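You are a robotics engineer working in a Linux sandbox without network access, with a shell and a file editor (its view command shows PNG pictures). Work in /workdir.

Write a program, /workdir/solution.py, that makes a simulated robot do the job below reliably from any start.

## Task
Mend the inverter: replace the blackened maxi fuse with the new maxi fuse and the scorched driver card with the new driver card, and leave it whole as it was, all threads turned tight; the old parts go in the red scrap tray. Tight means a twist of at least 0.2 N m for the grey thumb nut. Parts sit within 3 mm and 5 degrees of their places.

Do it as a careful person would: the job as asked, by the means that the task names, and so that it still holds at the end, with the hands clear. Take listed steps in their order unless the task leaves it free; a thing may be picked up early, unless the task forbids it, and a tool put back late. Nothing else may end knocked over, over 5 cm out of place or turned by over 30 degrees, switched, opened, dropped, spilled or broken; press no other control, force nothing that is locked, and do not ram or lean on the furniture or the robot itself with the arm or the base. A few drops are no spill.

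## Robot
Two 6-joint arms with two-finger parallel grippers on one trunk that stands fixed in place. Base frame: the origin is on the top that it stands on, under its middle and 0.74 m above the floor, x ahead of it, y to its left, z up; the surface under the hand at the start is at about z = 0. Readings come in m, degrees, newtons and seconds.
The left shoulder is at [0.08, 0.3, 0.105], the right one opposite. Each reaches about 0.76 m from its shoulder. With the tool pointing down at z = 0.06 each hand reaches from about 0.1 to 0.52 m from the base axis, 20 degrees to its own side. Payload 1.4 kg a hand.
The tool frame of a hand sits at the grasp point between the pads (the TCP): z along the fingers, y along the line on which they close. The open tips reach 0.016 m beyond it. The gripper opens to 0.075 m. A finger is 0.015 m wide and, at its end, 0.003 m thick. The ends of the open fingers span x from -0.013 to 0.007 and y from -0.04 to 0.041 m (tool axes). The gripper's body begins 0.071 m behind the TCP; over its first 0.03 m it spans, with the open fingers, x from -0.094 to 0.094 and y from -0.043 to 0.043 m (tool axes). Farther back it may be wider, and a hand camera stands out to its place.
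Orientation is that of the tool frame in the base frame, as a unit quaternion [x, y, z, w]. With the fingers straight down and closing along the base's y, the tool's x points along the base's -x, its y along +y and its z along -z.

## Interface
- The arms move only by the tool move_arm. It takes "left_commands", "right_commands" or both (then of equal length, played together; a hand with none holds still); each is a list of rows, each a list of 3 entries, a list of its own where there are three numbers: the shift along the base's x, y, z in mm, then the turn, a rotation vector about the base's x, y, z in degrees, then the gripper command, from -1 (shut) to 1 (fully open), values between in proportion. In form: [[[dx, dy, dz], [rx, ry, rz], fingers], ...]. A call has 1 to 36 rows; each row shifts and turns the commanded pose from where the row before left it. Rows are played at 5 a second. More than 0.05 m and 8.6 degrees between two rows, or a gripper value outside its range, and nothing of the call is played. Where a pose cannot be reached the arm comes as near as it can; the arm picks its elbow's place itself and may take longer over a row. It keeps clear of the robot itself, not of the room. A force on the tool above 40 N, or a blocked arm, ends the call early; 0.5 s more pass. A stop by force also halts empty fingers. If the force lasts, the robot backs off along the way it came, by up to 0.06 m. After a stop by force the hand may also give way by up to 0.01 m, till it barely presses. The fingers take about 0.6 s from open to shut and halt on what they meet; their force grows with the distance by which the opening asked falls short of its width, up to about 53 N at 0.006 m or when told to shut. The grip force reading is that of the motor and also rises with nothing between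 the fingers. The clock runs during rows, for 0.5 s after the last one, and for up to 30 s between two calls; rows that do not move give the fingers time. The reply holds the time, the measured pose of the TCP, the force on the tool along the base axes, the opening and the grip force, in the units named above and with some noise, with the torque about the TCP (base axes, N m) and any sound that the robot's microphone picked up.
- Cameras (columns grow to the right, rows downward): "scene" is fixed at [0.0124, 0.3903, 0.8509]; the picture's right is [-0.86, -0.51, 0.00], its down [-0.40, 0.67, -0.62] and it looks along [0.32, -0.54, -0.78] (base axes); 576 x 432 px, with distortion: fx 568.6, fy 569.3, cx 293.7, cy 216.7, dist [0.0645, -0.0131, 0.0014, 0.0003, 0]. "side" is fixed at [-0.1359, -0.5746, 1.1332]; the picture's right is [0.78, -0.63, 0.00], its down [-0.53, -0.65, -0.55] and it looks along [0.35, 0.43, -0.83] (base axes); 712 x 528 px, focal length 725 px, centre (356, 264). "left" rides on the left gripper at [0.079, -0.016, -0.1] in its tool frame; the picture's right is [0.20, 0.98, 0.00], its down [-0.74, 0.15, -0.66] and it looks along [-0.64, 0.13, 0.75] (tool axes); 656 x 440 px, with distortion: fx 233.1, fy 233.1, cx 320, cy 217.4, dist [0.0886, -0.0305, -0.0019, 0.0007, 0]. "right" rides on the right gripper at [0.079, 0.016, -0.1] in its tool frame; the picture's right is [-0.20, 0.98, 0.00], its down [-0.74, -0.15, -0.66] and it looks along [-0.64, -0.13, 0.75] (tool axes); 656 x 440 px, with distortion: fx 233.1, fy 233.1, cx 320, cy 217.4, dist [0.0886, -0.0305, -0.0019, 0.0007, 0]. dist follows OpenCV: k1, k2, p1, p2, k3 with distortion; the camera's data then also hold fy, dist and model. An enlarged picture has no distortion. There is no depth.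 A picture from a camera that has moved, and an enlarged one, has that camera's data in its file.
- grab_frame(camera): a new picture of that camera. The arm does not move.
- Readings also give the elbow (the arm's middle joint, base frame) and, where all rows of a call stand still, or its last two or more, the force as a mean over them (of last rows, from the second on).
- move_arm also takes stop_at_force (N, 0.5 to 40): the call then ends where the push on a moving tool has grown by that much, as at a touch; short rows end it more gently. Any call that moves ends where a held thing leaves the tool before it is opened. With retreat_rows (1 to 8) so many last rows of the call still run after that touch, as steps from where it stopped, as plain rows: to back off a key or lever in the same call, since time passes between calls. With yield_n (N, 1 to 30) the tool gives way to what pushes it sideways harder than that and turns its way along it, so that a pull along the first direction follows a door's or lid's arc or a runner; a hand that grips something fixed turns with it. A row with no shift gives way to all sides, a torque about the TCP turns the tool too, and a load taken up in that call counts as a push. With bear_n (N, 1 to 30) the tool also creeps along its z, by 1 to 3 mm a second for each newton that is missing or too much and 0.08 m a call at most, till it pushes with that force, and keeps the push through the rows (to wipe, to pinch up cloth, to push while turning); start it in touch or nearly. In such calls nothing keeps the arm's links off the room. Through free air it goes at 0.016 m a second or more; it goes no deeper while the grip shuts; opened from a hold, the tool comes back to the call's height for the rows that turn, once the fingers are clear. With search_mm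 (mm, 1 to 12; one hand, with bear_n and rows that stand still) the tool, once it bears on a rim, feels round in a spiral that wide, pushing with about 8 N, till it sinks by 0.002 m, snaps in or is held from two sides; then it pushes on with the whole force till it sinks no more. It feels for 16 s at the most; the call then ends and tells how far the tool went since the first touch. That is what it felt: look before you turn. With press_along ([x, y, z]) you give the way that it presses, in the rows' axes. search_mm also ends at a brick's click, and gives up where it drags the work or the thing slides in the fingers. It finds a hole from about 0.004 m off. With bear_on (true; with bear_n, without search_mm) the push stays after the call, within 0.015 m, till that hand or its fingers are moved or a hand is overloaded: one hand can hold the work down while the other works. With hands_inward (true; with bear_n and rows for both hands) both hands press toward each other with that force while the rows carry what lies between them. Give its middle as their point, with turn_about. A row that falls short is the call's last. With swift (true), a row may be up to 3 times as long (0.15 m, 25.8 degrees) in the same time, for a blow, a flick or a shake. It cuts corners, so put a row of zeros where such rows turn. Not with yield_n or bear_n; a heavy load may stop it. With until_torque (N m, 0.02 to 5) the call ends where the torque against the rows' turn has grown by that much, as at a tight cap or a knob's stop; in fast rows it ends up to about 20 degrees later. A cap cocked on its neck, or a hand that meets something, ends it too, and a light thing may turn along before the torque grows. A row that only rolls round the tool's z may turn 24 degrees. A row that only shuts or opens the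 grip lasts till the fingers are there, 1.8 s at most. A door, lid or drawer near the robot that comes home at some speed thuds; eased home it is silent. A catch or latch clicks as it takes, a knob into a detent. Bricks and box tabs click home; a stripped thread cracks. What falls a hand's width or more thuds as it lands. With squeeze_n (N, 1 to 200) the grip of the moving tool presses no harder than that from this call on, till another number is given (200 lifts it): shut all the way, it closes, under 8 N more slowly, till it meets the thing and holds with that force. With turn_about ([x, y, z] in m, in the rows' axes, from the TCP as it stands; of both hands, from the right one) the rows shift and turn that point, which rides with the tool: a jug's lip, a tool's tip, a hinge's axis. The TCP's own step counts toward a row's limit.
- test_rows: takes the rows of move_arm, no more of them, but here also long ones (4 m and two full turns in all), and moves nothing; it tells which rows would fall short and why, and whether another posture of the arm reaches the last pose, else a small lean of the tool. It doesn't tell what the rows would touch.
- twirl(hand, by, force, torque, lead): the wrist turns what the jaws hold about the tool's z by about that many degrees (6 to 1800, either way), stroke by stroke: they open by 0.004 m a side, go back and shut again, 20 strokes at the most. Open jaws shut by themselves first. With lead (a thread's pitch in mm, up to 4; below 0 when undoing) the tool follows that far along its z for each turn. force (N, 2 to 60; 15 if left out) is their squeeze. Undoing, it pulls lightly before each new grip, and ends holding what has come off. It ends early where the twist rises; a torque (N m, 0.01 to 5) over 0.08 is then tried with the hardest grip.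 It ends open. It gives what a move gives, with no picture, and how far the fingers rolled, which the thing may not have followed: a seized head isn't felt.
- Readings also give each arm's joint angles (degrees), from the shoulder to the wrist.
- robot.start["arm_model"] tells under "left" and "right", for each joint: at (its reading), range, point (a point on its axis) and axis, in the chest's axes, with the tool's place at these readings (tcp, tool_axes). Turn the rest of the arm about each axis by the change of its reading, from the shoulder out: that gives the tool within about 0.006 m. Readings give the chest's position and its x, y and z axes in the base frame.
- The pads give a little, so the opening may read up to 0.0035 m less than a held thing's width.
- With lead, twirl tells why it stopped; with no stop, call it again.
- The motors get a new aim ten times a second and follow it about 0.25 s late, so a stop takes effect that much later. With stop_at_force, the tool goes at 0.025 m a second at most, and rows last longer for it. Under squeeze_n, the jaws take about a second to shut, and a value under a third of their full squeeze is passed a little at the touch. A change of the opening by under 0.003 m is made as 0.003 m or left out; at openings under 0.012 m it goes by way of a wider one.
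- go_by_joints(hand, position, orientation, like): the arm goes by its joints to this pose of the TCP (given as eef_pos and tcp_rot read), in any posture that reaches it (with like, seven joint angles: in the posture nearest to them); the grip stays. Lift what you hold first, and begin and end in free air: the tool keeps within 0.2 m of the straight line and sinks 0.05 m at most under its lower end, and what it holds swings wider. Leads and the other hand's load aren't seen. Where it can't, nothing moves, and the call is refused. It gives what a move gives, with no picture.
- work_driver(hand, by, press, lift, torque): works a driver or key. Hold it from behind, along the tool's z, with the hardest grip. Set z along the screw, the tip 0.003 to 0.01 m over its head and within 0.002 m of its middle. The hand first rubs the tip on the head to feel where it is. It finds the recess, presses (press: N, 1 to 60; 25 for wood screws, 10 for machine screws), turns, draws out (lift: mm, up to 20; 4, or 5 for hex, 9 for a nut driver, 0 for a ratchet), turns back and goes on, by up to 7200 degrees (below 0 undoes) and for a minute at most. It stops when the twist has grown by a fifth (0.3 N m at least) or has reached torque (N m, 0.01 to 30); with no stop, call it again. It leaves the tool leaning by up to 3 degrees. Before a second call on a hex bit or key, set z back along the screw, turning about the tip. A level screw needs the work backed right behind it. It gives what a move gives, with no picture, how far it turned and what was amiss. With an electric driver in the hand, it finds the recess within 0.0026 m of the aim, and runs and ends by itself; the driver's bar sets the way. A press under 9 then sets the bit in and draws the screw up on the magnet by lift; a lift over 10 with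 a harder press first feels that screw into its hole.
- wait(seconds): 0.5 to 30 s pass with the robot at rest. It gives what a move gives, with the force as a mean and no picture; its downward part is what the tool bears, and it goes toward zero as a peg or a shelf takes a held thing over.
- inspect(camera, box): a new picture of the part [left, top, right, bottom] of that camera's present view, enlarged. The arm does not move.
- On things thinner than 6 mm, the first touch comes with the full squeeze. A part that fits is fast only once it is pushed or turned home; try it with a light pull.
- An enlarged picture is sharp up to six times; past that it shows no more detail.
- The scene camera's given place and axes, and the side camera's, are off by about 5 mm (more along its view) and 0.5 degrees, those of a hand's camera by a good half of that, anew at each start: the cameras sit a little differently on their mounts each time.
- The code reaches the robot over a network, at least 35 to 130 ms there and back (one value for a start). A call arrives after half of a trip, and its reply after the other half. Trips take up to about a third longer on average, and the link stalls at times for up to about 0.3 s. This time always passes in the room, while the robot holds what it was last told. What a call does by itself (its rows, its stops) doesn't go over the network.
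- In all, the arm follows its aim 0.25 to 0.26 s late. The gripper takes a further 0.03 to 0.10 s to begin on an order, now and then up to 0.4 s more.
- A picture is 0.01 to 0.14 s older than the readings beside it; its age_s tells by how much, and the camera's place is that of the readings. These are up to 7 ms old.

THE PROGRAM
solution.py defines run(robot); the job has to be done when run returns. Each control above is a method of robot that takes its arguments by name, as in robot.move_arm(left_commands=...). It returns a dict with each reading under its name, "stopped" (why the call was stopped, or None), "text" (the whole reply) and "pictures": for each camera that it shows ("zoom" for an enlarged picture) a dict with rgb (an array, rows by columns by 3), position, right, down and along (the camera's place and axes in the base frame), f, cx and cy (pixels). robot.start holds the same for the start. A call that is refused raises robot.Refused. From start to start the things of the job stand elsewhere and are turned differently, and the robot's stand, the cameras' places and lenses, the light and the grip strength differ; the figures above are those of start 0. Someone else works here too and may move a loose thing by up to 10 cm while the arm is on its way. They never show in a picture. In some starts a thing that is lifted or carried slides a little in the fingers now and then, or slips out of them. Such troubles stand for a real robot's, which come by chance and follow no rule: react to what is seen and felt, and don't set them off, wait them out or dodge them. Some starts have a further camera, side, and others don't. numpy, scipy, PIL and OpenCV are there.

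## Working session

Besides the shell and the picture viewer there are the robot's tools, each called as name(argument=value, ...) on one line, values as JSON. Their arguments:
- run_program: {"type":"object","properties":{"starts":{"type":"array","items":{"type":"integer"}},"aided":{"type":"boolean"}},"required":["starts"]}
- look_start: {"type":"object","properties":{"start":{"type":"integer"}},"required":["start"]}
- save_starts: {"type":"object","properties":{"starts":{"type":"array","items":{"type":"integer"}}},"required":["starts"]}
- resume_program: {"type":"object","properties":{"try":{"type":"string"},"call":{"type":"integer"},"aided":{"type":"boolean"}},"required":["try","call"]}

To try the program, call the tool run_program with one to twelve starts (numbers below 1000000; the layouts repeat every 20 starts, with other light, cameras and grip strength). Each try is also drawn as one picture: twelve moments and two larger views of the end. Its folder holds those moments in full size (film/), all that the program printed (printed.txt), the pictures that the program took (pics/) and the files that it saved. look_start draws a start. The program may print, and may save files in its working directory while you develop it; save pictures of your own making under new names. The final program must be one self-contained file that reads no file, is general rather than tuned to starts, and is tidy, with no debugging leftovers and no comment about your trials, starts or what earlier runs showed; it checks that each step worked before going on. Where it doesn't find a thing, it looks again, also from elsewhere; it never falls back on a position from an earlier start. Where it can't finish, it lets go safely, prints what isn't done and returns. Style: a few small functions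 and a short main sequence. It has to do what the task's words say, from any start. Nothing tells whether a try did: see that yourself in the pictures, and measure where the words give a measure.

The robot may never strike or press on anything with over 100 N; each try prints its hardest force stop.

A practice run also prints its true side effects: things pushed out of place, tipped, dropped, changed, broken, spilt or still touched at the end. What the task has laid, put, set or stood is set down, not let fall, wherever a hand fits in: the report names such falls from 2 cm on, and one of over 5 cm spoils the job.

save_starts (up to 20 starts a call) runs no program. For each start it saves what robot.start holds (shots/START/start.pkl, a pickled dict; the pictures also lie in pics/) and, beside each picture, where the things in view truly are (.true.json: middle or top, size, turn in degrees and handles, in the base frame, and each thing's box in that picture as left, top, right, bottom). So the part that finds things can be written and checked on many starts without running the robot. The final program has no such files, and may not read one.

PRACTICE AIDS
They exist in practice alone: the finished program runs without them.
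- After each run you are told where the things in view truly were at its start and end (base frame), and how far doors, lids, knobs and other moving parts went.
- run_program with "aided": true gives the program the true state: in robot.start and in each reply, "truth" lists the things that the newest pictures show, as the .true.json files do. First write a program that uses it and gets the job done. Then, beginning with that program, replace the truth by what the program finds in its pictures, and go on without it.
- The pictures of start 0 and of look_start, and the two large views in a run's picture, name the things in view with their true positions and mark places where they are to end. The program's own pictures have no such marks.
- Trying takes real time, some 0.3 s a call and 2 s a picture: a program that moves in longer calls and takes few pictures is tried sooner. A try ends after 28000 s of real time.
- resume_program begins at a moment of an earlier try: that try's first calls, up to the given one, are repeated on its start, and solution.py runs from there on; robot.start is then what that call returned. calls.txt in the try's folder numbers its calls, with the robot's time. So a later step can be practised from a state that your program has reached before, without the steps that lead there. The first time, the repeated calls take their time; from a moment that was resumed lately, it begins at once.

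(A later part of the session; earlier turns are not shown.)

```bash
cd /workdir && wc -l dev/core.py dev/things.py dev/job.py && cat dev/core.py
```

```text
  739 dev/core.py
  240 dev/things.py
  863 dev/job.py
 1842 total
import contextlib
import functools
import itertools

import cv2
import numpy as np
from scipy.optimize import least_squares
from scipy.spatial import ConvexHull
from scipy.spatial.transform import Rotation

# ---------------------------------------------------------------- geometry (mm, degrees)

X, Y, Z = np.eye(3)


def turn(vector):
    return cv2.Rodrigues(np.radians(np.array(vector, float)))[0]


def angles(rotation):
    return np.degrees(Rotation.from_matrix(rotation).as_rotvec())


def pose(place=(0, 0, 0), rotation=np.eye(3)):
    result = np.eye(4)
    result[:3, :3], result[:3, 3] = rotation, place
    return result


def twist(six):
    return pose(six[:3], turn(six[3:]))


def untwist(frame):
    return np.r_[frame[:3, 3], angles(frame[:3, :3])]


def inv(frame):
    return pose(-frame[:3, :3].T @ frame[:3, 3], frame[:3, :3].T)


def apply(frame, points):
    return np.asarray(points, float) @ frame[:3, :3].T + frame[:3, 3]


def shifted(frame, by):
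    return pose(frame[:3, 3] + by, frame[:3, :3])


def tool(place, yaw=0, pitch=0):
    """Fingers down with the camera behind them, leaned forward by pitch, then headed along yaw."""
    return pose(place, turn(Z * yaw) @ turn(Y * (180 - pitch)))


def heading(vector):
    return np.degrees(np.arctan2(vector[1], vector[0]))


def slant(frame):
    return np.degrees(np.arccos(np.clip(frame[2, 2], -1, 1)))


def wrap(angle, period=360):
    return (angle + period / 2) % period - period / 2


norm = np.linalg.norm

# ---------------------------------------------------------------- the arm's kinematics

LOW = np.array([-148, -88, 2, -88, 2, -118.])
HIGH = np.array([173, 118, 175, 88, 178, 118.])
UPPER_ARM, FOREARM, WRIST, TOOL = 264., np.array([245., 0, 60]), 74., np.array([44, 0, 166.4])
DEAD_BAND = np.outer([-1, 1], [.38, .8, .65, .52, .6, .6])
PLAY = np.array([.17, .04, .03, .06, .1, .14])
STIFFNESS = np.radians([80, 80, 80, 10, 10, 10])
SAFE = 138
APEX = np.array([7., 0, 13])


def forward(side, q):
    """Tool pose in the frame of the arm's foot; side is 1 for the right arm and -1 for the left."""
    rotation = turn(Z * side * q[0])
    place = rotation @ (20 * X)
    for pitch, link in ((q[1], UPPER_ARM * Z), (q[2] - 90, FOREARM), (q[3], WRIST * X)):
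        rotation = rotation @ turn(Y * pitch)
        place = place + rotation @ link
    rotation = rotation @ turn(Z * side * (90 - q[4])) @ turn(X * side * q[5]) @ turn(Y * 90)
    return pose(place + rotation @ TOOL, rotation)


def inverse(side, frame):
    """Joint angles for a tool pose; beyond the arm's length the elbow is put outside its range."""
    wrist = apply(frame, -TOOL)
    yaw = heading(wrist)
    local = turn(-Z * yaw) @ frame[:3, :3]
    pitch = np.degrees(np.arctan2(-local[2, 2], local[0, 2]))
    bend = np.degrees(np.arcsin(np.clip(local[1, 2], -1, 1)))
    joint = np.array([norm(wrist[:2]) - 20, 0, wrist[2]]) - turn(Y * pitch) @ (WRIST * X)
    cosine = (UPPER_ARM ** 2 + joint @ joint - FOREARM @ FOREARM) / (2 * UPPER_ARM * norm(joint))
    shoulder = np.degrees(np.arctan2(joint[0], joint[2]) - np.arccos(np.clip(cosine, -1, 1)))
    fore = joint - turn(Y * shoulder) @ (UPPER_ARM * Z)
    slope = np.degrees(np.arctan2(FOREARM[2], FOREARM[0]) - np.arctan2(fore[2], fore[0]))
    rest = (turn(Y * pitch) @ turn(Z * bend)).T @ local
    elbow = slope - shoulder + 90 - 1000 * max(0, abs(cosine) - 1)
    return np.array([side * yaw, shoulder, elbow, wrap(pitch - slope), 90 - side * bend, side * heading(rest[1:, 1])])


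def margin(q):
    return min((q - LOW).min(), (HIGH - q).min())

# ---------------------------------------------------------------- pictures


class Picture:
    def __init__(self, data, gains=1):
        self.rgb = np.float32(data['rgb'] * gains)
        self.size = np.array(self.rgb.shape[1::-1])
        self.focal = np.array([data['f'], data.get('fy', data['f'])])
        self.centre = np.array([data['cx'], data['cy']])
        self.dist = np.array(data.get('dist', np.zeros(5)), float)
        axes = Rotation.from_matrix(np.array([data['right'], data['down'], data['along']]).T)
        self.frame = pose(1000 * np.array(data['position']), axes.as_matrix())

    def pixels(self, local):
        depth = np.maximum(local[..., 2], 1e-3)
        x, y = np.clip(local[..., 0] / depth, -3, 3), np.clip(local[..., 1] / depth, -3, 3)
        k1, k2, p1, p2 = self.dist[:4]
        r = np.minimum(x * x + y * y, 3)
        k = 1 + k1 * r + k2 * r * r
        return np.stack([x * k + 2 * p1 * x * y + p2 * (r + 2 * x * x),
                         y * k + 2 * p2 * x * y + p1 * (r + 2 * y * y)], -1) * self.focal + self.centre

    def project(self, points):
        return self.pixels(apply(inv(self.frame), points))

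    def inside(self, pixels, border=3):
        return ((pixels > border) & (pixels < self.size - 1 - border)).all(-1)

    def rays(self, pixels):
        flat = (np.reshape(pixels, (-1, 1, 2)).astype(float) - self.centre) / self.focal
        flat = cv2.undistortPoints(flat, np.eye(3), self.dist)[:, 0]
        return np.c_[flat, np.ones(len(flat))]

    def on_level(self, pixels, height):
        rays = self.rays(pixels) @ self.frame[:3, :3].T
        return self.frame[:3, 3] + rays * ((height - self.frame[2, 3]) / rays[:, 2])[:, None]


def sample(image, pixels):
    if not pixels.size:
        return np.zeros(pixels.shape[:2] + image.shape[2:])
    return cv2.remap(image, np.float32(pixels), None, cv2.INTER_LINEAR)


def blur(image, sigma):
    return cv2.GaussianBlur(image, (0, 0), sigma)


def white_balance(colours, usual):
    """Gains that give the middling one of some colours its usual tint."""
    colours = np.reshape(colours, (-1, 3)) + 1.
    return usual / np.median(colours / colours[:, 1:2], 0)

# ---------------------------------------------------------------- fitting wire models to pictures


def line(start, end, step=2., trim=0.):
    """Points along a line, each with the line's direction."""
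    start, end = np.array(start, float), np.array(end, float)
    length = norm(end - start)
    count = max(1, int((length - 2 * trim) / step))
    along = trim + (np.arange(count) + .5) * (length - 2 * trim) / count
    return np.c_[start + along[:, None] * (end - start) / length, np.tile((end - start) / length, (count, 1))]


def rectangle(x0, x1, y0, y1, z, step=2., trim=0.):
    corners = [(x0, y0, z), (x1, y0, z), (x1, y1, z), (x0, y1, z)]
    return np.vstack([line(corners[k - 1], corners[k], step, trim) for k in range(4)])


def circle(centre, radius, count=24):
    angle = np.arange(count) * 2 * np.pi / count
    return np.c_[centre + radius * np.c_[np.cos(angle), np.sin(angle), 0 * angle],
                 -np.sin(angle), np.cos(angle), 0 * angle]


def outline(picture, view, wires):
    """Where the wires fall in the picture, their normals there, and which are in view."""
    local = apply(view, wires[:, :3])
    pixels = picture.pixels(local)
    along = picture.pixels(local + .3 * wires[:, 3:6] @ view[:3, :3].T) - pixels
    along /= norm(along, axis=1, keepdims=True) + 1e-9
    seen = picture.inside(pixels) & (local[:, 2] > 20) & (norm(local[:, :2], axis=1) < 1.7 * local[:, 2])
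    return pixels, along[:, ::-1] * [-1, 1], seen


def peaks(profile, offsets, least):
    """Offset of each row's best peak, nearer ones preferred, and whether it is strong enough."""
    rows = np.arange(len(profile))
    best = np.argmax(profile * (1 - .4 * abs(offsets) / offsets[-1]), 1)
    inner = np.clip(best, 2, len(offsets) - 3)
    before, peak, after = profile[rows, inner - 2], profile[rows, inner], profile[rows, inner + 2]
    fine = np.clip((before - after) / np.minimum(before - 2 * peak + after, -1e-6), -2, 2)
    return offsets[inner] + fine * (offsets[1] - offsets[0]), (best == inner) & (peak > least) & (before * after > 0)


def fit(picture, start, spread, match, reaches, noise=.5, change=np.zeros(6)):
    """Refine a model's pose in the camera frame. spread is the covariance of a twist in the model's axes.

    match(view, reach) gives model points, the pixels that they were found at, and the normals there.
    Returns the twist, its covariance and the number of points that agree.
    """
    prior = np.linalg.inv(spread)
    for reach in reaches:
        points, found, normals = match(start @ twist(change), reach)
        scale = max(reach / 5, noise)
        for _ in range(4):
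            view = start @ twist(change)
            local = apply(view, points)
            pixels = picture.pixels(local)
            miss = ((pixels - found) * normals).sum(1)
            pull = ((picture.pixels(local + .01 * view[:3, :3].T[:, None]) - pixels) * normals).sum(2).T / .01
            slopes = np.c_[pull @ turn(change[3:]).T, np.radians(np.cross(points, pull))]
            weights = 1 / (scale * (1 + (miss / scale) ** 2)) ** 2
            information = slopes.T @ (slopes * weights[:, None]) + prior
            change = change - np.linalg.solve(information, slopes.T @ (weights * miss) + prior @ change)
    return change, np.linalg.inv(information), int((abs(miss) < 1.5 * scale).sum())


BOARD_LINES = np.vstack(
    [rectangle(*sides, 8, 4, 6) for sides in ((-110, 210, -380, 380), (-80, 56, 142, 348), (86, 190, 167, 323),
                                             (-20, 84, -287, -143), (-79, -45, -273, -137))]
    + [circle((118, y, 8), 15) for y in (-84, -28, 28, 84)])


def painted_lines(picture):
    """How much each pixel looks like a light line on the blue board."""
    smooth = blur(picture.rgb, .6)
    width = 2 * int(picture.focal[0] / 75) + 1
    ground = cv2.morphologyEx(smooth, cv2.MORPH_OPEN, np.ones((width, width), np.uint8))
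    red, green, blue = ground.transpose(2, 0, 1) + 1
    board = (red < .93 * green) & (red > .5 * green) & (blue > .98 * green) & (blue < 1.35 * green) & (green > 45)
    return (smooth[..., 0] - red + 1) / (green + 20) * cv2.dilate(board.astype(np.uint8), None)


def match_board(picture, lines, origin):
    wires = BOARD_LINES.copy()
    wires[:, :3], wires[:, 3:] = apply(origin, wires[:, :3]), wires[:, 3:] @ origin[:3, :3].T
    border = (abs(BOARD_LINES[:, 0] - 50) == 160) | (abs(BOARD_LINES[:, 1]) == 380)

    def match(view, reach):
        pixels, normals, seen = outline(picture, view, wires)
        aside = picture.pixels(apply(view, wires[:, :3] + np.cross(wires[:, 3:], origin[:3, 2]))) - pixels
        if reach < 4:
            seen &= abs((aside * normals).sum(1)) > np.where(border, .75, .35)
        offsets = np.arange(-reach, reach + .1, .5)
        offset, strong = peaks(sample(lines, pixels[:, None] + normals[:, None] * offsets[:, None]), offsets, .07)
        return wires[seen & strong, :3], (pixels + normals * offset[:, None])[seen & strong], normals[seen & strong]
    return match


def likely_turns(picture, lines, span):
    """Turns of the camera that lay the board's lines best on those in the picture."""
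    nearness = np.exp(-cv2.distanceTransform((lines < .12).astype(np.uint8), cv2.DIST_L2, 3) ** 2 / 18)
    view = inv(picture.frame)
    local = apply(view, BOARD_LINES[outline(picture, view, BOARD_LINES)[2], :3][::3])
    steps = np.arange(-span, span + .1)
    turns = Rotation.from_rotvec(np.stack(np.meshgrid(steps, steps, steps[::2]), -1).reshape(-1, 3), degrees=True)
    score = sample(nearness, picture.pixels(local @ turns.as_matrix())).sum(1)
    return [pose(rotation=turns[k].as_matrix()) for k in np.argsort(-score)[:6]]


def plan_view(picture, image, xs, ys, height):
    """An image of a picture's size, laid flat on a level; its rows run along x and its columns along y."""
    return sample(image, picture.project(np.stack(np.broadcast_arrays(xs[:, None], ys, height), -1)))


def find_board(picture):
    """The board's level pose as a fixed camera has it, and the number of points that agree."""
    lines, xs, ys = painted_lines(picture), np.arange(-100, 900, 4), np.arange(-800, 900, 4)
    seen = blur(np.minimum(plan_view(picture, lines, xs, ys, 8), .2), 1)
    seen, found = seen - blur(seen, 4), []
    for yaw in range(-45, 46):
        cells = np.round(BOARD_LINES[:, :3] @ turn(Z * yaw).T / 4).astype(int)[:, :2]
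        low = cells.min(0)
        pattern = np.zeros(cells.max(0) - low + 1, np.float32)
        pattern[tuple((cells - low).T)] = 1
        _, score, _, (column, row) = cv2.minMaxLoc(cv2.matchTemplate(seen, pattern, cv2.TM_CCORR))
        found.append((score, yaw, xs[row] - 4 * low[0], ys[column] - 4 * low[1]))
    _, yaw, x, y = max(found)
    board = pose((x, y, 0), turn(Z * yaw))
    change, _, count = fit(picture, inv(picture.frame) @ board, np.diag(np.square([10, 10, 6, .6, .6, 2])),
                           match_board(picture, lines, np.eye(4)), (6, 4, 3, 2))
    board = board @ twist(change)
    return pose(board[:3, 3] * (X + Y), turn(Z * heading(board[:3, 0]))), count


def tinted(picture, hues, least):
    """Mask of the pixels whose hue lies in a range and whose saturation is above least."""
    hue, saturation, value = cv2.cvtColor(blur(picture.rgb, .7), cv2.COLOR_RGB2HSV).transpose(2, 0, 1)
    return ((hue - hues[0]) % 360 < hues[1] - hues[0]) & (saturation > least) & (value > 30)


def patches(picture, mask, height):
    """The patches of a mask, each as the points of its rim on a level, the largest first."""
    rims = cv2.findContours(mask.astype(np.uint8), cv2.RETR_EXTERNAL, cv2.CHAIN_APPROX_NONE)[0]
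    rims = [picture.on_level(rim, height)[:, :2].astype(np.float32) for rim in rims
            if len(rim) > 12 and (picture.rays(rim) @ picture.frame[2, :3]).max() < -.2]
    return sorted(rims, key=cv2.contourArea, reverse=True)

# ---------------------------------------------------------------- keeping clear


class Solid:
    """The convex hull of some points."""

    def __init__(self, points):
        self.points, self.hull = points, ConvexHull(points)
        planes = np.unique(self.hull.equations.round(4), axis=0)
        self.normals, self.offsets = planes[:, :3].T, planes[:, 3]

    def distance(self, points):
        return (points @ self.normals + self.offsets).max(-1)

    def hides(self, points, eye):
        slopes = (eye - points) @ self.normals + 1e-9
        crossings = -(points @ self.normals + self.offsets + .05) / slopes
        return np.where(slopes < 0, crossings, 0).max(1) < np.where(slopes > 0, crossings, 1).min(1)

    def wires(self, step):
        """Points along the edges, each with the edge's direction and the normals of the faces beside it."""
        faces, normals, wires = self.hull.simplices, self.hull.equations[:, :3], []
        for one, others in enumerate(self.hull.neighbors):
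            for other in others[(others > one) & (normals[others] @ normals[one] < .999)]:
                points = line(*self.points[np.intersect1d(faces[one], faces[other])], step)
                wires.append(np.c_[points, np.tile(np.r_[normals[one], normals[other]], (len(points), 1))])
< truncated lines 343-459 >
...         result.append(q + slack + lead)
            last = q
        return result

    def play(self, commands, rest=2, first=0, **options):
        """Send joint commands as rows of the tool's pose; returns why the arm stopped early, if it did."""
        still = [[0, 0, 0], [0, 0, 0], self.grip]
        rows, before, scale = [still] * first, forward(self.side, self.command), 3 if options.get('swift') else 1
        for self.command in np.clip(np.reshape(commands, (-1, 6)), LOW + .5, HIGH - .5):
            after = forward(self.side, self.command)
            shift, rotation = after[:3, 3] - before[:3, 3], angles(after[:3, :3] @ before[:3, :3].T)
            parts = int(max(norm(shift) / 48, norm(rotation) / 8.4) / scale) + 1
            rows += [[(shift / parts).tolist(), (rotation / parts).tolist(), self.grip]] * parts
            before = after
        rows += [still] * rest
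        for begin in range(0, len(rows), 36):
            self.read(self.robot.move_arm(**{self.name + '_commands': rows[begin:begin + 36]}, **options))
            stopped = self.reply['stopped'] or 'out of reach' in self.reply['text']
            slipped = self.load and self.width < self.span - 2.5
            if stopped or slipped:
                self.relax()
            if slipped:
                thing, self.load = self.load, None
                thing.lost = thing.upset = True
                raise Failed(f'the {thing.name} has slipped from the fingers')
            if stopped:
                return stopped

    def relax(self):
        """Make the arm's command the pose that it has."""
        q, reading = self.q, self.foot @ forward(self.side, self.q)
        try:
            self.read(self.robot.go_by_joints(hand=self.name, position=(reading[:3, 3] / 1000).tolist(),
                                              orientation=Rotation.from_matrix(reading[:3, :3]).as_quat().tolist()))
            self.command = q
        except self.robot.Refused:
            if self.reply['stopped'] or 'out of reach' in self.reply['text']:
                self.command = q
            else:
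                self.let_up()

    def levers(self, q):
        """How far the tool goes for a degree of each joint."""
        links = [self.true(q + unit)[:3, 3] - self.true(q - unit)[:3, 3] for unit in np.eye(6)]
        return np.array(links) / 2 / (1 - PLAY)[:, None]

    def strain(self, q, force):
        """How far the command has to lie beyond the joint angles q for the tool to push with a force."""
        return np.degrees(self.levers(q)) @ force / 1000 / STIFFNESS

    def follow(self, path, force=None, **options):
        """Follow a path of joint angles, bearing on something with a force if one is given."""
        strains = [0 if force is None else self.strain(q, force) for q in path]
        if self.play([command + strain for command, strain in zip(self.commands(path), strains)], **options):
            self.barred += self.aim
            raise Failed(f'the {self.name} arm was stopped on its way')

    def push(self, force, path=(), **options):
        """Follow a path, and then press with a force."""
        links = path[-1] if len(path) else self.q - self.slack
        strain = self.strain(links, force)
        *commands, last = self.commands([*path, links + np.clip(strain, -.1, .1)])
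        return self.play(commands + [last + strain], **options)

    def let_up(self):
        """Stop pressing."""
        self.play(self.q + self.band.mean(0), rest=1)

    def bearing(self, place):
        return heading(place - self.placed[:3, 3])

    def eased(self, frame):
        """A tool pose leaned outward as little as the wrist's range asks for."""
        across = turn(Z * self.bearing(frame[:3, 3])) @ Y
        for _ in range(12):
            q = self.joints(frame)
            excess = 8 if q[2] < LOW[2] else min(q[3] - HIGH[3] + 3.5, 16) / 2
            if excess < .1:
                break
            frame = pose(frame[:3, 3], turn(-across * excess) @ frame[:3, :3])
        return frame

    def room(self, frame):
        return margin(self.joints(frame))

    def shape(self, frame, width):
        """Points on the hand and on the wrist's motor, which stands out from it."""
        wrist = apply(frame, -TOOL)
        across = turn(Z * self.bearing(wrist)) @ Y
        out = np.cross(frame[:3, 2], across) / norm(np.cross(frame[:3, 2], across))
        motor = np.array([(x, y, z) for x in (-25, 10, 45) for y in (-35, 0, 35) for z in (60, 100)])
        return np.vstack([apply(frame, np.vstack(hand_shape(width))), wrist + motor @ [np.cross(out, across), across, out]])

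    def solids(self, frame, width):
        return [Solid(apply(frame, points)) for points in hand_shape(width)]

    def fingers(self, frame, width=None):
        return [apply(frame, finger(width or self.width, side, (16, 8, -8, -30, -45))) for side in (-1, 1)]

    def links(self, q):
        """The arm's column and upper arm, in the frame of its foot."""
        shoulder = pose(rotation=turn(Z * self.side * q[0])) @ pose(20 * X, turn(Y * q[1]))
        return Rod(np.array([-105 * Z, 10 * Z]), 45), Rod(apply(shoulder, [0 * Z, UPPER_ARM * Z]), 57)

    def clearance(self, frame, width, obstacles):
        """The gap between the arm at a pose and the obstacles or the robot itself, which keeps its distance unasked."""
        q, other = self.joints(frame), self.other
        elbow = apply(self.placed, self.links(q)[1].end + np.outer([-54, 54], Y))
        points, read = np.vstack([self.shape(frame, width), elbow]), apply(forward(self.side, q), np.vstack(hand_shape(75)))
        trunk = [Rod(apply(self.base, [-40 * Z, 25 * Z]), 60), Rod(apply(self.base, [0 * Z, 75 * Z]), 46),
                 Rod(apply(self.base, [(0, 0, 90), (-170, 0, 600)]), 28)]
        return min(*(link.distance(read).min() for link in self.links(q)),
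                   *(link.distance(apply(inv(other.placed), points)).min() for link in other.links(other.q)),
                   *(obstacle.distance(points).min() for obstacle in trunk + obstacles))

    def best(self, options, obstacles, enough=8.):
        """Of options (cost, opening, poses, ...), the one in reach with the most clearance for its cost, and its merit."""
        def price(option):
            return option[0] + 8 * sum(norm(untwist(inv(frame) @ option[2][0])) < 15 for frame in self.barred)

        merit, chosen = -np.inf, None
        for option in sorted(options, key=price):
            cost, width, frames = price(option), *option[1:3]
            if enough - cost > merit and min(map(self.room, frames)) > 3:
                gap = min(self.clearance(frame, width, obstacles) for frame in frames)
                if gap > 0 and min(gap, enough) - cost > merit:
                    merit, chosen = min(gap, enough) - cost, option
        return chosen, merit

    def choose(self, options, obstacles, enough=8.):
        chosen, _ = self.best(options, obstacles, enough)
        if chosen is None:
            raise Failed(f'the {self.name} hand has no room')
        self.aim = [chosen[2][0]]
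        return chosen[1:]

    def swing(self, frame, step=7.):
        """Travel through free air, joint by joint but without sinking on the way."""
        frame, start, height = self.eased(frame), self.q - self.slack, self.place[2]
        goal = np.clip(self.joints(frame), LOW + 2, HIGH - 2)
        count = int(max(abs(goal - start)[:5].max(), abs(goal - start)[5] / 2, norm(frame[:3, 3] - self.place) / 5) / step) + 1
        path = []
        for part in np.arange(1, count + 1) / count:
            between = self.true(start + part * (goal - start))
            between[2, 3] = max(between[2, 3], height + part * (frame[2, 3] - height))
            path.append(self.joints(self.eased(between)))
        self.follow(path[:-1] + [goal], swift=True)

    def glide(self, frame, step=10., **options):
        """Move in a straight line, by about step mm a row."""
        start = self.true()
        shift, rotation = frame[:3, 3] - start[:3, 3], angles(frame[:3, :3] @ start[:3, :3].T)
        count = int(max(norm(shift), 2 * norm(rotation)) / step) + 1
        frames = [pose(start[:3, 3] + part * shift, turn(part * rotation) @ start[:3, :3])
                  for part in np.arange(1, count + 1) / count]
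        self.follow([self.joints(self.eased(frame)) for frame in frames], **options)

    def rise(self, height, step=15.):
        if self.place[2] < height - 5:
            self.glide(shifted(self.true(), Z * (height - self.place[2])), step, rest=0)

    def travel(self, frame, height=SAFE):
        """Go up, over and down to a pose."""
        self.rise(height)
        self.swing(shifted(frame, Z * max(0, height - frame[2, 3])))
        if frame[2, 3] < height:
            self.glide(frame, 15)

    def settle(self, frame, within=.6, square=.7):
        """Come to rest at a pose in free air, learning on the way how far each joint trails its command."""
        frame = self.eased(frame)
        for _ in range(7):
            before, links, miss = self.q, self.q - self.slack, frame[:3, 3] - self.place
            if norm(angles(frame[:3, :3] @ self.true()[:3, :3].T)) > square:
                change = self.joints(frame) - links
            elif norm(miss) > within:
                levers = self.levers(self.q)[:3]
                change = np.r_[np.linalg.solve(levers.T, miss), 0, 0, 0]
                change[:3] *= abs(change[:3]) * norm(levers, axis=1) > .25
            else:
                return True
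            self.follow([links + change])
            lag = self.command - self.q + .1 * np.sign(change) * (abs(self.q - before) < .02)
            self.band = np.clip(np.where([change < -.02, change > .02], lag, self.band), DEAD_BAND - 1.2, DEAD_BAND + 1.2)
        return False

    def opening(self, width):
        """Set the opening that the next rows ask for."""
        self.grip = float(np.clip(width / 37.5 - 1, -1, 1))

    def jaws(self, width):
        self.opening(width)
        self.play([], rest=1)

    # ---- seeing

    def picture(self, box=None):
        reply = self.robot.grab_frame(camera=self.name) if box is None else self.robot.inspect(camera=self.name, box=box)
        picture = Picture(next(iter(reply['pictures'].values())), self.gains)
        picture.frame = self.true() @ self.mount
        return picture

    def zoom(self, point, radius):
        """An enlarged picture of what lies within radius of a point."""
        self.lens.frame = self.true() @ self.mount
        half = np.clip(radius * self.lens.focal[0] / apply(inv(self.lens.frame), point)[2], 36, 215)
        half = half * self.lens.size / self.lens.size[1]
        middle = np.clip(self.lens.project(point), half, self.lens.size - half)
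        return self.picture([int(value) for value in np.r_[middle - half, middle + half]])

    def balance(self):
        """Take the camera's colour cast from the board."""
        picture = self.picture()
        colours = plan_view(picture, picture.rgb, np.arange(-100, 200, 6), np.arange(-370, 371, 6), 8)
        red, green, blue = colours.transpose(2, 0, 1)
        bare = (.45 * blue < red) & (red < 1.05 * blue) & (green > .7 * np.percentile(green[green > 0], 80))
        self.gains = self.gains * white_balance(colours[bare], (.8, 1, 1.1))

    def learn(self, change, covariance, slopes):
        """Take in a tool twist that a picture gave."""
        spread = slopes @ self.doubt @ slopes.T
        gain = self.doubt @ slopes.T @ np.linalg.inv(spread)
        wanted = self.true() @ twist(change)
        for _ in range(3):
            self.errors = self.errors + gain @ untwist(inv(self.true()) @ wanted)
        self.doubt = self.doubt - gain @ (spread - covariance) @ gain.T
        self.bring_load()

    def slopes(self):
        back = inv(self.true())
        return np.stack([untwist(back @ self.true(errors=self.errors + .01 * unit)) for unit in np.eye(24)], 1) / .01

    def locate(self):
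        """Find the hand's true pose from the board's lines; whether enough of them are in view."""
        picture, slopes = self.picture(), self.slopes()
        lines, spread = painted_lines(picture), slopes @ self.doubt @ slopes.T
        starts = [np.eye(4)] + (likely_turns(picture, lines, 8) if spread[3:, 3:].trace() > 2 else [])
        fits = []
        for start in starts:
            frame = picture.frame @ start @ inv(self.mount)
            change, covariance, count = fit(picture, inv(self.mount), spread, match_board(picture, lines, inv(frame)),
                                            (8, 5, 3, 2))
            fits.append((count, frame @ inv(twist(change)), covariance))
        self.count, frame, covariance = max(fits, key=lambda entry: entry[0])
        self.surprise = untwist(inv(self.true()) @ frame)
        if self.count > 80:
            self.learn(self.surprise, covariance, slopes)
        return self.count > 80

    def fingertips(self):
        """Rays from the camera to the two fingertips."""
        picture = self.picture([232, 140, 408, 258])
        bright, found = blur(picture.rgb, .8).max(2), []
        for side in (-1, 1):
            x, y = picture.pixels(apply(inv(self.mount), [5, side * (self.width / 2 + 1), 16])).astype(int)
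            left, top = max(x - 45, 0), max(y - 45, 0)
            patch = bright[top:y + 45, left:x + 45]
            dark = patch < .6 * np.percentile(patch, 4) + .4 * min(np.percentile(patch[:15], 20), 2.5 * np.percentile(patch, 4))
            dark = cv2.morphologyEx(dark.astype(np.uint8), cv2.MORPH_OPEN, cv2.getStructuringElement(cv2.MORPH_ELLIPSE, (5, 5)))
            _, labels, stats, _ = cv2.connectedComponentsWithStats(dark)
            rows, columns = np.nonzero(labels == 1 + stats[1:, 4].argmax())
            widths = np.bincount(rows)
            share = np.clip(150 - np.cumsum(widths) + widths, 0, widths) / np.maximum(widths, 1)
            found.append([np.average(columns, weights=share[rows]) + left, np.average(rows, weights=share[rows]) + top])
        return picture.rays(np.array(found))[:, :2]

    def calibrate(self):
        """Find where the camera sits on the hand, from its view of the fingertips over the bare board."""
        views = []
        for width in (75, 50, 25):
            self.jaws(width)
            views.append((self.width, self.fingertips()))

        def mount(five):
            return pose(self.mount[:3, 3] + five[:3], turn([five[3], 0, five[4]]) @ self.mount[:3, :3])

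        def misses(five):
            tips = np.array([apply(inv(mount(five)), APEX + np.outer([-1, 1], Y) * (width / 2 + 1.57)) for width, _ in views])
            return np.r_[140 * (tips[..., :2] / tips[..., 2:] - [rays for _, rays in views]).ravel(), .03 * five[3:]]

        result = least_squares(misses, np.zeros(5))
        self.cal = np.r_[result.x, abs(result.fun).max()]
        if abs(result.fun).max() > .4:
            return False
        self.mount = mount(result.x)
        return True
```

```bash
cd /workdir && cat dev/things.py
```

```text
# ---------------------------------------------------------------- the things


class Thing:
    """A loose thing. Its frame is at the middle of its top, and has the inverter's axes where it belongs.

    body lists the blocks that have its colour, trim the other blocks, and marks the wires of what is drawn on it.
    It comes to rest with one of its tilts about y, as a rule the first.
    A knurled thing departs from its blocks by that many mm, and is told by the outline of its colour alone.
    """

    def __init__(self, name, colour, seat, tilts, step, body, trim=(), marks=(), knurl=0.):
        self.name, self.colour, self.seat, self.tilts, self.knurl = name, colour, pose(seat), tilts, knurl
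        self.lost = self.upset = False
        self.body, self.trim = [Solid(points) for points in body], [Solid(points) for points in trim]
        wires = [solid.wires(step) for solid in self.body + self.trim] + [np.c_[mark, 0 * mark] for mark in marks]
        self.wires = np.vstack(wires)
        self.coloured = np.arange(len(self.wires)) < sum(map(len, wires[:len(body)]))
        self.size, self.middle = np.ptp(self.wires[:, :3], axis=0), Z * np.vstack(body)[:, 2].min() / 2
        self.frame = self.seat

    @property
    def place(self):
        return apply(self.frame, self.middle)

    @property
    def seated(self):
        return norm(self.place - apply(self.seat, self.middle)) < 4

    @property
    def over_seat(self):
        return norm((self.place - self.seat[:3, 3])[:2]) < 8

    @property
    def height(self):
        """How high its middle lies over the ground, as a rule."""
        return -self.lowest(self.laid(0 * Z, 0, self.tilts[0]))

    def lowest(self, frame):
        return apply(frame, self.wires[:, :3])[:, 2].min()

    def distance(self, points):
        return np.min([solid.distance(apply(inv(self.frame), points)) for solid in self.body + self.trim], 0)

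    def silhouette(self, picture, view, solids=None):
        shape = np.zeros(picture.rgb.shape[:2], np.float32)
        for solid in self.body if solids is None else solids:
            cv2.fillConvexPoly(shape, cv2.convexHull(np.int32(16 * picture.pixels(apply(view, solid.points)))), 1, shift=4)
        return shape

    def visible(self, eye, screens):
        """Which wires show as edges from a point."""
        points, one, other = self.wires[:, :3], self.wires[:, 6:9], self.wires[:, 9:]
        facing = np.c_[((eye - points) * one).sum(1), ((eye - points) * other).sum(1)] >= 0
        shown = np.where((one * other).sum(1) < .75, facing.any(1), facing[:, 0] != facing[:, 1])
        for solid in (*self.body, *self.trim, *screens):
            shown[shown] = ~solid.hides(points[shown], eye)
        return shown

    def match(self, picture, frame, spread, starts, screens=()):
        """Fit the wires to a picture from several starting poses; returns the best pose and how well it agrees."""
        view, smooth = inv(picture.frame) @ frame, np.log(blur(picture.rgb, 1) + 30)
        colour = blur(self.colour(picture).astype(np.float32), 1)
        in_the_open = 1 - cv2.dilate(self.silhouette(picture, view, screens), np.ones((15, 15)))
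        noise = max(1, self.knurl * picture.focal[0] / view[2, 3])

        def edges(view, reach):
            shown = self.visible(inv(view)[:3, 3], screens)
            pixels, normals, seen = outline(picture, view, self.wires[shown])
            offsets = np.arange(-reach, reach + .1, .5)
            across = pixels[:, None] + normals[:, None] * offsets[:, None]
            if reach > 10 or self.knurl:
                inner = sample(self.silhouette(picture, view), pixels[:, None] + normals[:, None] * [[-2], [2]])
                side = (inner[:, 1] - inner[:, 0]).round() * self.coloured[shown]
                profile, seen = np.gradient(sample(colour, across), axis=1) * side[:, None], seen & (side != 0)
            else:
                profile = 2 * np.minimum(norm(np.gradient(sample(smooth, across), axis=1), axis=2), 1)
            (offset, strong), edges.total = peaks(profile, offsets, .06), seen.sum()
            return self.wires[shown][seen & strong, :3], (pixels + normals * offset[:, None])[seen & strong], normals[seen & strong]

        def attempt(start, reaches):
            change, _, count = fit(picture, view, np.diag(np.square(spread)), edges, np.maximum(reaches, round(3 * noise)), noise,
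                                   untwist(inv(frame) @ start))
            shape = self.silhouette(picture, view @ twist(change))
            stray = (colour * in_the_open * (cv2.dilate(shape, np.ones((31, 31))) - cv2.dilate(shape, None))).sum() / (shape.sum() + 1)
            fill = ((colour * in_the_open * shape).sum() + 30) / ((in_the_open * shape).sum() + 30)
            agreement = count / max(edges.total, 20) * (fill if self.knurl else min(1, 4 * fill))
            return agreement - .003 * ((change / spread) ** 2).sum(), stray, frame @ twist(change)

        score, stray, found = max((attempt(start, reaches) for start in starts for reaches in ((24, 12, 6, 4, 3), (8, 6, 4, 3))),
                                  key=lambda entry: entry[0] - 2 * entry[1])
        return found, score - min(2 * stray, .25)

    def track(self, picture, frame, spread, fingers=(), tries=10):
        """The pose at which the thing is seen near an expected one, and how well the picture agrees."""
        screens, starts = [Solid(apply(inv(frame), points)) for points in fingers], [frame]
        hidden = self.silhouette(picture, inv(picture.frame) @ frame, screens)
        colour = np.pad(((self.colour(picture) - np.float32(.3)) * (1 - hidden))[::2, ::2], 100)
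        for change in np.random.default_rng(0).uniform(-1.5, 1.5, (tries, 6)) * spread:
            away = apply(frame, self.middle) - picture.frame[:3, 3]
            start = shifted(frame @ twist(change * [0, 0, 0, 1, 1, 1]), away * (frame[:3, :3] @ change[:3] @ away) / (away @ away))
            view = inv(picture.frame) @ start
            shape = blur(self.silhouette(picture, view), 3)[::2, ::2]
            shift = 2 * np.array(cv2.minMaxLoc(cv2.matchTemplate(colour, shape, cv2.TM_CCORR))[3]) - 200
            starts.append(shifted(start, picture.frame[:3, :2] @ (shift * apply(view, self.middle)[2] / picture.focal)))
        return self.match(picture, frame, np.array(spread), starts, screens)

    def laid(self, place, yaw, tilt):
        return pose(place, turn(Z * yaw) @ turn(Y * tilt)) @ pose(-self.middle)

    def resting(self, picture, pixel, tilt):
        """Where the thing's middle is if it shows at a pixel and rests, with a tilt, on the cover or else on the ground."""
        height = -self.lowest(self.laid(0 * Z, 0, tilt))
        place = picture.on_level(pixel, COVER.frame[2, 3] - 24 + height)[0]
        if self is not COVER and COVER.distance(place - height * Z) < 1:
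            return place
        return picture.on_level(pixel, ground(picture.on_level(pixel, height + 4)[0]) + height)[0]

    def grounded(self, picture, frame, tilt):
        """A pose moved along the line of sight till the thing rests on something."""
        middle = apply(frame, self.middle)
        return shifted(frame, self.resting(picture, picture.project(middle), tilt) - middle)

    def lying(self, picture, near, screens=()):
        """The pose at which the thing rests under the patch of its colour near a place, and how well that agrees."""
        covered = self.silhouette(picture, inv(picture.frame), [Solid(points) for points in screens])
        _, labels, stats, centres = cv2.connectedComponentsWithStats(np.uint8(self.colour(picture) * (covered == 0)))
        if len(stats) < 2:
            return self.frame, 0
        area = self.silhouette(picture, inv(picture.frame) @ self.laid(near, 0, self.tilts[0])).sum() + 1
        best = 1 + (abs(np.log(stats[1:, 4] / area)) + norm(centres[1:] - picture.project(near), axis=1) / area ** .5 / 2).argmin()
        patch, found = labels == best, []
        for tilt in self.tilts:
            middle = self.resting(picture, centres[best], tilt)
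            for first in (0, 180) if tilt else (-90,):
                frame = min((self.laid(middle, yaw, tilt) for yaw in range(first, first + 180, 6)),
                            key=lambda frame: abs(self.silhouette(picture, inv(picture.frame) @ frame) - patch).sum())
                spread = [6, 8, 8, 8, 4, 4] if tilt else [15, 15, 6, 3, 3, 6]
                found.append((*self.track(picture, frame, spread, screens, 3 if tilt else 8), tilt))
        frame, score, tilt = max(found, key=lambda entry: entry[1])
        return self.grounded(picture, frame, tilt) if norm(self.size) < 100 else frame, score


class Nut(Thing):
    """A thumb nut. If it may have been upset, its brass hub tells whether it lies on its head, and its plain top whether it leans."""

    LEAN = 46

    def __init__(self, stud):
        super().__init__('nut', grey_or_brass, (*stud, 97), [0], 1, [prism(12.6, 0, -10)], [prism(7.3, -9, -17)], knurl=.6)

    def lying(self, picture, near, screens=()):
        frame, score = super().lying(picture, near, screens)
        if not self.upset or score < .2:
            return frame, score
        shape = self.silhouette(picture, inv(picture.frame) @ frame)
        on_head = (brass(picture) * shape).sum() > .13 * shape.sum()
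        shades = np.log(blur(picture.rgb.sum(2), 1.5) + 30)
        top, found = np.vstack([circle(0 * Z, radius)[:, :3] for radius in (3, 5.5, 9, 10.5)]), []
        for yaw, tilt in [(0, 180)] if on_head else [(0, 0)] + [(yaw, self.LEAN) for yaw in range(0, 360, 15)]:
            start = self.grounded(picture, self.laid(apply(frame, self.middle), yaw, tilt), tilt)
            lie, score = self.track(picture, start, [3, 3, 3, 2, 2, 1], screens, 0)
            uneven = 0 if on_head else sample(shades, picture.project(apply(lie, top))[None]).std()
            found.append((self.grounded(picture, lie, tilt), score - 2 * uneven - .04 * (tilt == self.LEAN)))
            DEBUG.append((tilt, yaw, score, uneven))
        return max(found, key=lambda entry: entry[1])

DEBUG = []

def ground(place):
    """Height of the board or the table under something that lies at a place."""
    return float(np.interp(max(abs(place[0] - 50) - 165, abs(place[1]) - 385), [0, 20], [8, 0]))


def hue(low, high, least):
    return lambda picture: tinted(picture, (low, high), least)


def card_green(picture):
    """Both of the card's greens, or only that of its head where the inverter's own circuit board fills the view."""
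    mask = tinted(picture, (95, 165), .33)
    return mask if mask.mean() < .2 else tinted(picture, (95, 134), .33)


def solid_parts(picture, mask, size):
    """A mask without its specks and threads; size is their greatest width as an angle."""
    width = 2 * int(picture.focal[0] * size / 2) + 1
    return cv2.morphologyEx(mask.astype(np.uint8), cv2.MORPH_OPEN, cv2.getStructuringElement(cv2.MORPH_ELLIPSE, (width, width)))


def brass(picture):
    return solid_parts(picture, tinted(picture, (32, 47), .35), .018)


def grey_or_brass(picture):
    red, green, blue = blur(picture.rgb, 1).transpose(2, 0, 1) + 1
    grey = (red > .82 * blue) & (red < 1.15 * blue) & (red > .85 * green)
    return solid_parts(picture, grey | tinted(picture, (25, 60), .1) & (cv2.dilate(brass(picture), np.ones((9, 9))) > 0), .018)


def burnt(picture):
    red, green, blue = blur(picture.rgb, 1).transpose(2, 0, 1) + 1
    mask = (red > 1.15 * blue) & (green > .95 * blue) & (red > .9 * green) & (red < 1.8 * green) & (red + green < 230)
    return solid_parts(picture, mask, .009)


def prism(radius, top, bottom):
    return np.vstack([circle((0, 0, z), radius, 20)[:, :3] for z in (top, bottom)])


def maxi_fuse(name, colour):
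    return Thing(name, colour, (-23.5, 30, 54), [-90], 1, [block(4.48, 14.6, 0, -2), block(4.17, 14.24, -1, -21.45)],
                 [block(.4, 4.13, -21, -33.85) + y * Y for y in (-8.34, 8.34)],
                 [rectangle(-1.45, 1.45, y - 1.27, y + 1.27, .6, .6) for y in (-11.12, 11.12)])


def driver_card(name, colour):
    return Thing(name, colour, (-21.5, -24, 61), [-80, 80], 1, [block(6, 25, 0, -9, 1.8, .9), block(.85, 25, -8, -32)],
                 [block(.8, half, -31, -39.8) + y * Y for y, half in ((-13, 5), (7, 11))])


def socket(seat, x, y, slots):
    return Thing('socket', lambda picture: ~tinted(picture, (95, 185), .3), seat, [0], 1, [block(x, y, 0, 17 - seat[2])], [],
                 [rectangle(-half_x, half_x, middle - half_y, middle + half_y, 0, 1) for middle, half_x, half_y in slots])


STUDS = [(x, y) for y in (86, -86) for x in (-51, 51)]
PINS = [(0, -62), (0, 62)]
FUSE, OLD_FUSE = maxi_fuse('new fuse', hue(10, 40, .25)), maxi_fuse('old fuse', burnt)
CARD, OLD_CARD = driver_card('new card', card_green), driver_card('old card', burnt)
COVER = Thing('cover', hue(205, 240, .58), (0, 0, 104), [0], 3, [block(60, 95, -24, -74, 3)], [block(8, 43, 0, -10)],
              [circle((*stud, -24), 3.5, 12) for stud in STUDS])
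GUARD = Thing('guard', hue(20, 85, .11), (0, 0, 75), [0], 2, [block(44, 70, -9, -12, 6), block(7, 21, 0, -10, 3)], [],
              [circle((*pin, -9), 2.8, 12) for pin in PINS])
NUTS = [Nut(stud) for stud in STUDS]
TRAY = Thing('tray', hue(-15, 12, .5), (0, 0, -99), [0], 3, [block(65, 45, 0, -25, 12)])
SOCKETS = {FUSE: socket((-23.5, 30, 32.7), 8.15, 18.5, [(y, .75, 4.4) for y in (-8.3, 8.3)]),
           CARD: socket((-21.5, -24, 29), 4.5, 24, [(-13, 1.1, 5.35), (7, 1.1, 11.3)])}
THINGS = [FUSE, CARD, OLD_FUSE, OLD_CARD, COVER, GUARD, TRAY, *NUTS]
```

```bash
cd /workdir && sed -n 340,462p dev/core.py
```

```text
def block(x, y, top, bottom, radius=0., bevel=0.):
    """Points on an upright block with half sides x and y, its corners rounded and its rims bevelled."""
    return np.array([(a * (x - radius + (radius - inset) * np.cos(angle)), b * (y - radius + (radius - inset) * np.sin(angle)), z)
                     for z, inset in {(top, bevel), (top - bevel, 0), (bottom + bevel, 0), (bottom, bevel)}
                     for a in (-1, 1) for b in (-1, 1) for angle in np.linspace(0, np.pi / 2, 4 if radius else 1)])


def box(middle, half, top):
    return Solid(block(*half, top, -100) + (*middle[:2], 0))


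class Rod:
    def __init__(self, ends, radius):
        (self.start, self.end), self.axis, self.radius = ends, ends[1] - ends[0], radius

    def distance(self, points):
        along = np.clip((points - self.start) @ self.axis / (self.axis @ self.axis), 0, 1)
        return norm(points - self.start - along[:, None] * self.axis, axis=1) - self.radius


def finger(width, side, levels):
    """Points on a finger at some levels along the tool's z."""
    points = []
    for z in levels:
        back, thick = np.interp(-z, [-16, 30, 45, 49], [4, 51, 74, 95]), np.interp(-z, [-16, 8, 55], [3, 6, 21])
        points += [(x, side * (width / 2 + y), z) for x in np.linspace(-back, 7, 2 + int(back / 12)) for y in (0, thick)]
    return np.array(points)


@functools.lru_cache
def hand_shape(width):
    """Points on each finger, the body, the camera, its stalk and the motor, in the tool's frame."""
    def grid(*axes):
        return np.array(list(itertools.product(*axes)), float)

    return [*(finger(width, side, np.r_[16:-50:-8.125, -63]) for side in (-1, 1)),
            grid((-94, -69, -44, -18, 7), (-43, -22, 0, 22, 43), (-66, -88)), grid((66, 98), (-30, 0, 30), (-126, -94)),
            grid(range(-10, 70, 12), (-5, 5), (-120, -112)), grid((-90, -44, -14), (-30, 0, 30), range(-112, -240, -28))]

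# ---------------------------------------------------------------- a hand


class Failed(Exception):
    """A step that did not work."""


class Hand:
    """One arm, moved by true poses in the inverter's frame.

    The motors' readings are mapped to true poses by a Kalman filter that each picture of the board updates. Its
    state is the joints' offsets, a twist at the foot, a twist at the tool, and a local twist that fades with travel.
    """
    SPREAD = np.r_[[2.5] * 6, 10, 10, 5, 1, 1, 1.5, 3, 3, 4, .5, .5, .5, 1.2, 1.2, 1.2, .25, .25, .25]

    def __init__(self, robot, name):
        self.robot, self.name, self.side = robot, name, 1 if name == 'right' else -1
        self.foot = pose((60, -300 * self.side, 105))
        self.placed, self.other, self.load, self.held, self.span = self.foot, None, None, None, 0
        self.errors, self.doubt = np.zeros(24), np.diag(self.SPREAD ** 2)
        self.band, self.slack, self.grip, self.q = DEAD_BAND, np.zeros(6), 1., None
        self.aim, self.barred, self.gains = [], [], np.ones(3)
        self.read(robot.start)
        self.command = self.q
        self.lens = Picture(robot.start['pictures'][name])
        self.mount = inv(self.foot @ forward(self.side, self.q)) @ self.lens.frame

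    def read(self, reply):
        self.reply = reply
        reading = pose(1000 * np.array(reply[self.name + '_eef_pos']),
                       Rotation.from_quat(reply[self.name + '_tcp_rot']).as_matrix())
        before, self.q = self.q, inverse(self.side, inv(self.foot) @ reading)
        self.width = 1000 * reply[self.name + '_width']
        self.force = np.array(reply[self.name + '_wrist_force'])
        self.torque = np.array(reply[self.name + '_ft_torque'])
        self.squeeze = reply[self.name + '_finger_force']
        if before is not None:
            self.slack = np.clip(self.slack + self.q - before, -PLAY, PLAY)
            keep = np.r_[np.ones(18), np.full(6, np.exp(-norm(self.q - before) / 120))]
            self.errors = self.errors * keep
            self.band = DEAD_BAND + (self.band - DEAD_BAND) * keep[-1]
            self.doubt = self.doubt * np.outer(keep, keep) + np.diag((1 - keep ** 2) * self.SPREAD ** 2)
        self.bring_load()

    def bring_load(self):
        if self.load:
            self.load.frame = self.true() @ self.held

    def true(self, q=None, errors=None):
        q, errors = self.q if q is None else q, self.errors if errors is None else errors
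        arm = forward(self.side, q - np.clip(self.slack + q - self.q, -PLAY, PLAY) + errors[:6])
        return self.placed @ twist(errors[6:12]) @ arm @ twist(errors[12:18] + errors[18:])

    def joints(self, frame):
        """Motor angles for a true pose, before the gears' play."""
        arm = inv(self.placed @ twist(self.errors[6:12])) @ frame @ inv(twist(self.errors[12:18] + self.errors[18:]))
        return inverse(self.side, arm) - self.errors[:6]

    @property
    def base(self):
        return self.placed @ inv(self.foot)

    @property
    def place(self):
        return self.true()[:3, 3]

    # ---- moving

    def commands(self, path):
        """Commands that draw the joints along a path, each leading by the joint's play and dead band."""
        lead, slack, last, result = self.command - self.q, self.slack, self.q - self.slack, []
        for q in path:
            lead = np.clip(lead + 15 * (q - last), *self.band)
            slack = np.clip(slack + 3 * (q - last), -PLAY, PLAY)
            result.append(q + slack + lead)
            last = q
        return result

    def play(self, commands, rest=2, first=0, **options):
        """Send joint commands as rows of the tool's pose; returns why the arm stopped early, if it did."""
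        still = [[0, 0, 0], [0, 0, 0], self.grip]
        rows, before, scale = [still] * first, forward(self.side, self.command), 3 if options.get('swift') else 1
        for self.command in np.clip(np.reshape(commands, (-1, 6)), LOW + .5, HIGH - .5):
```

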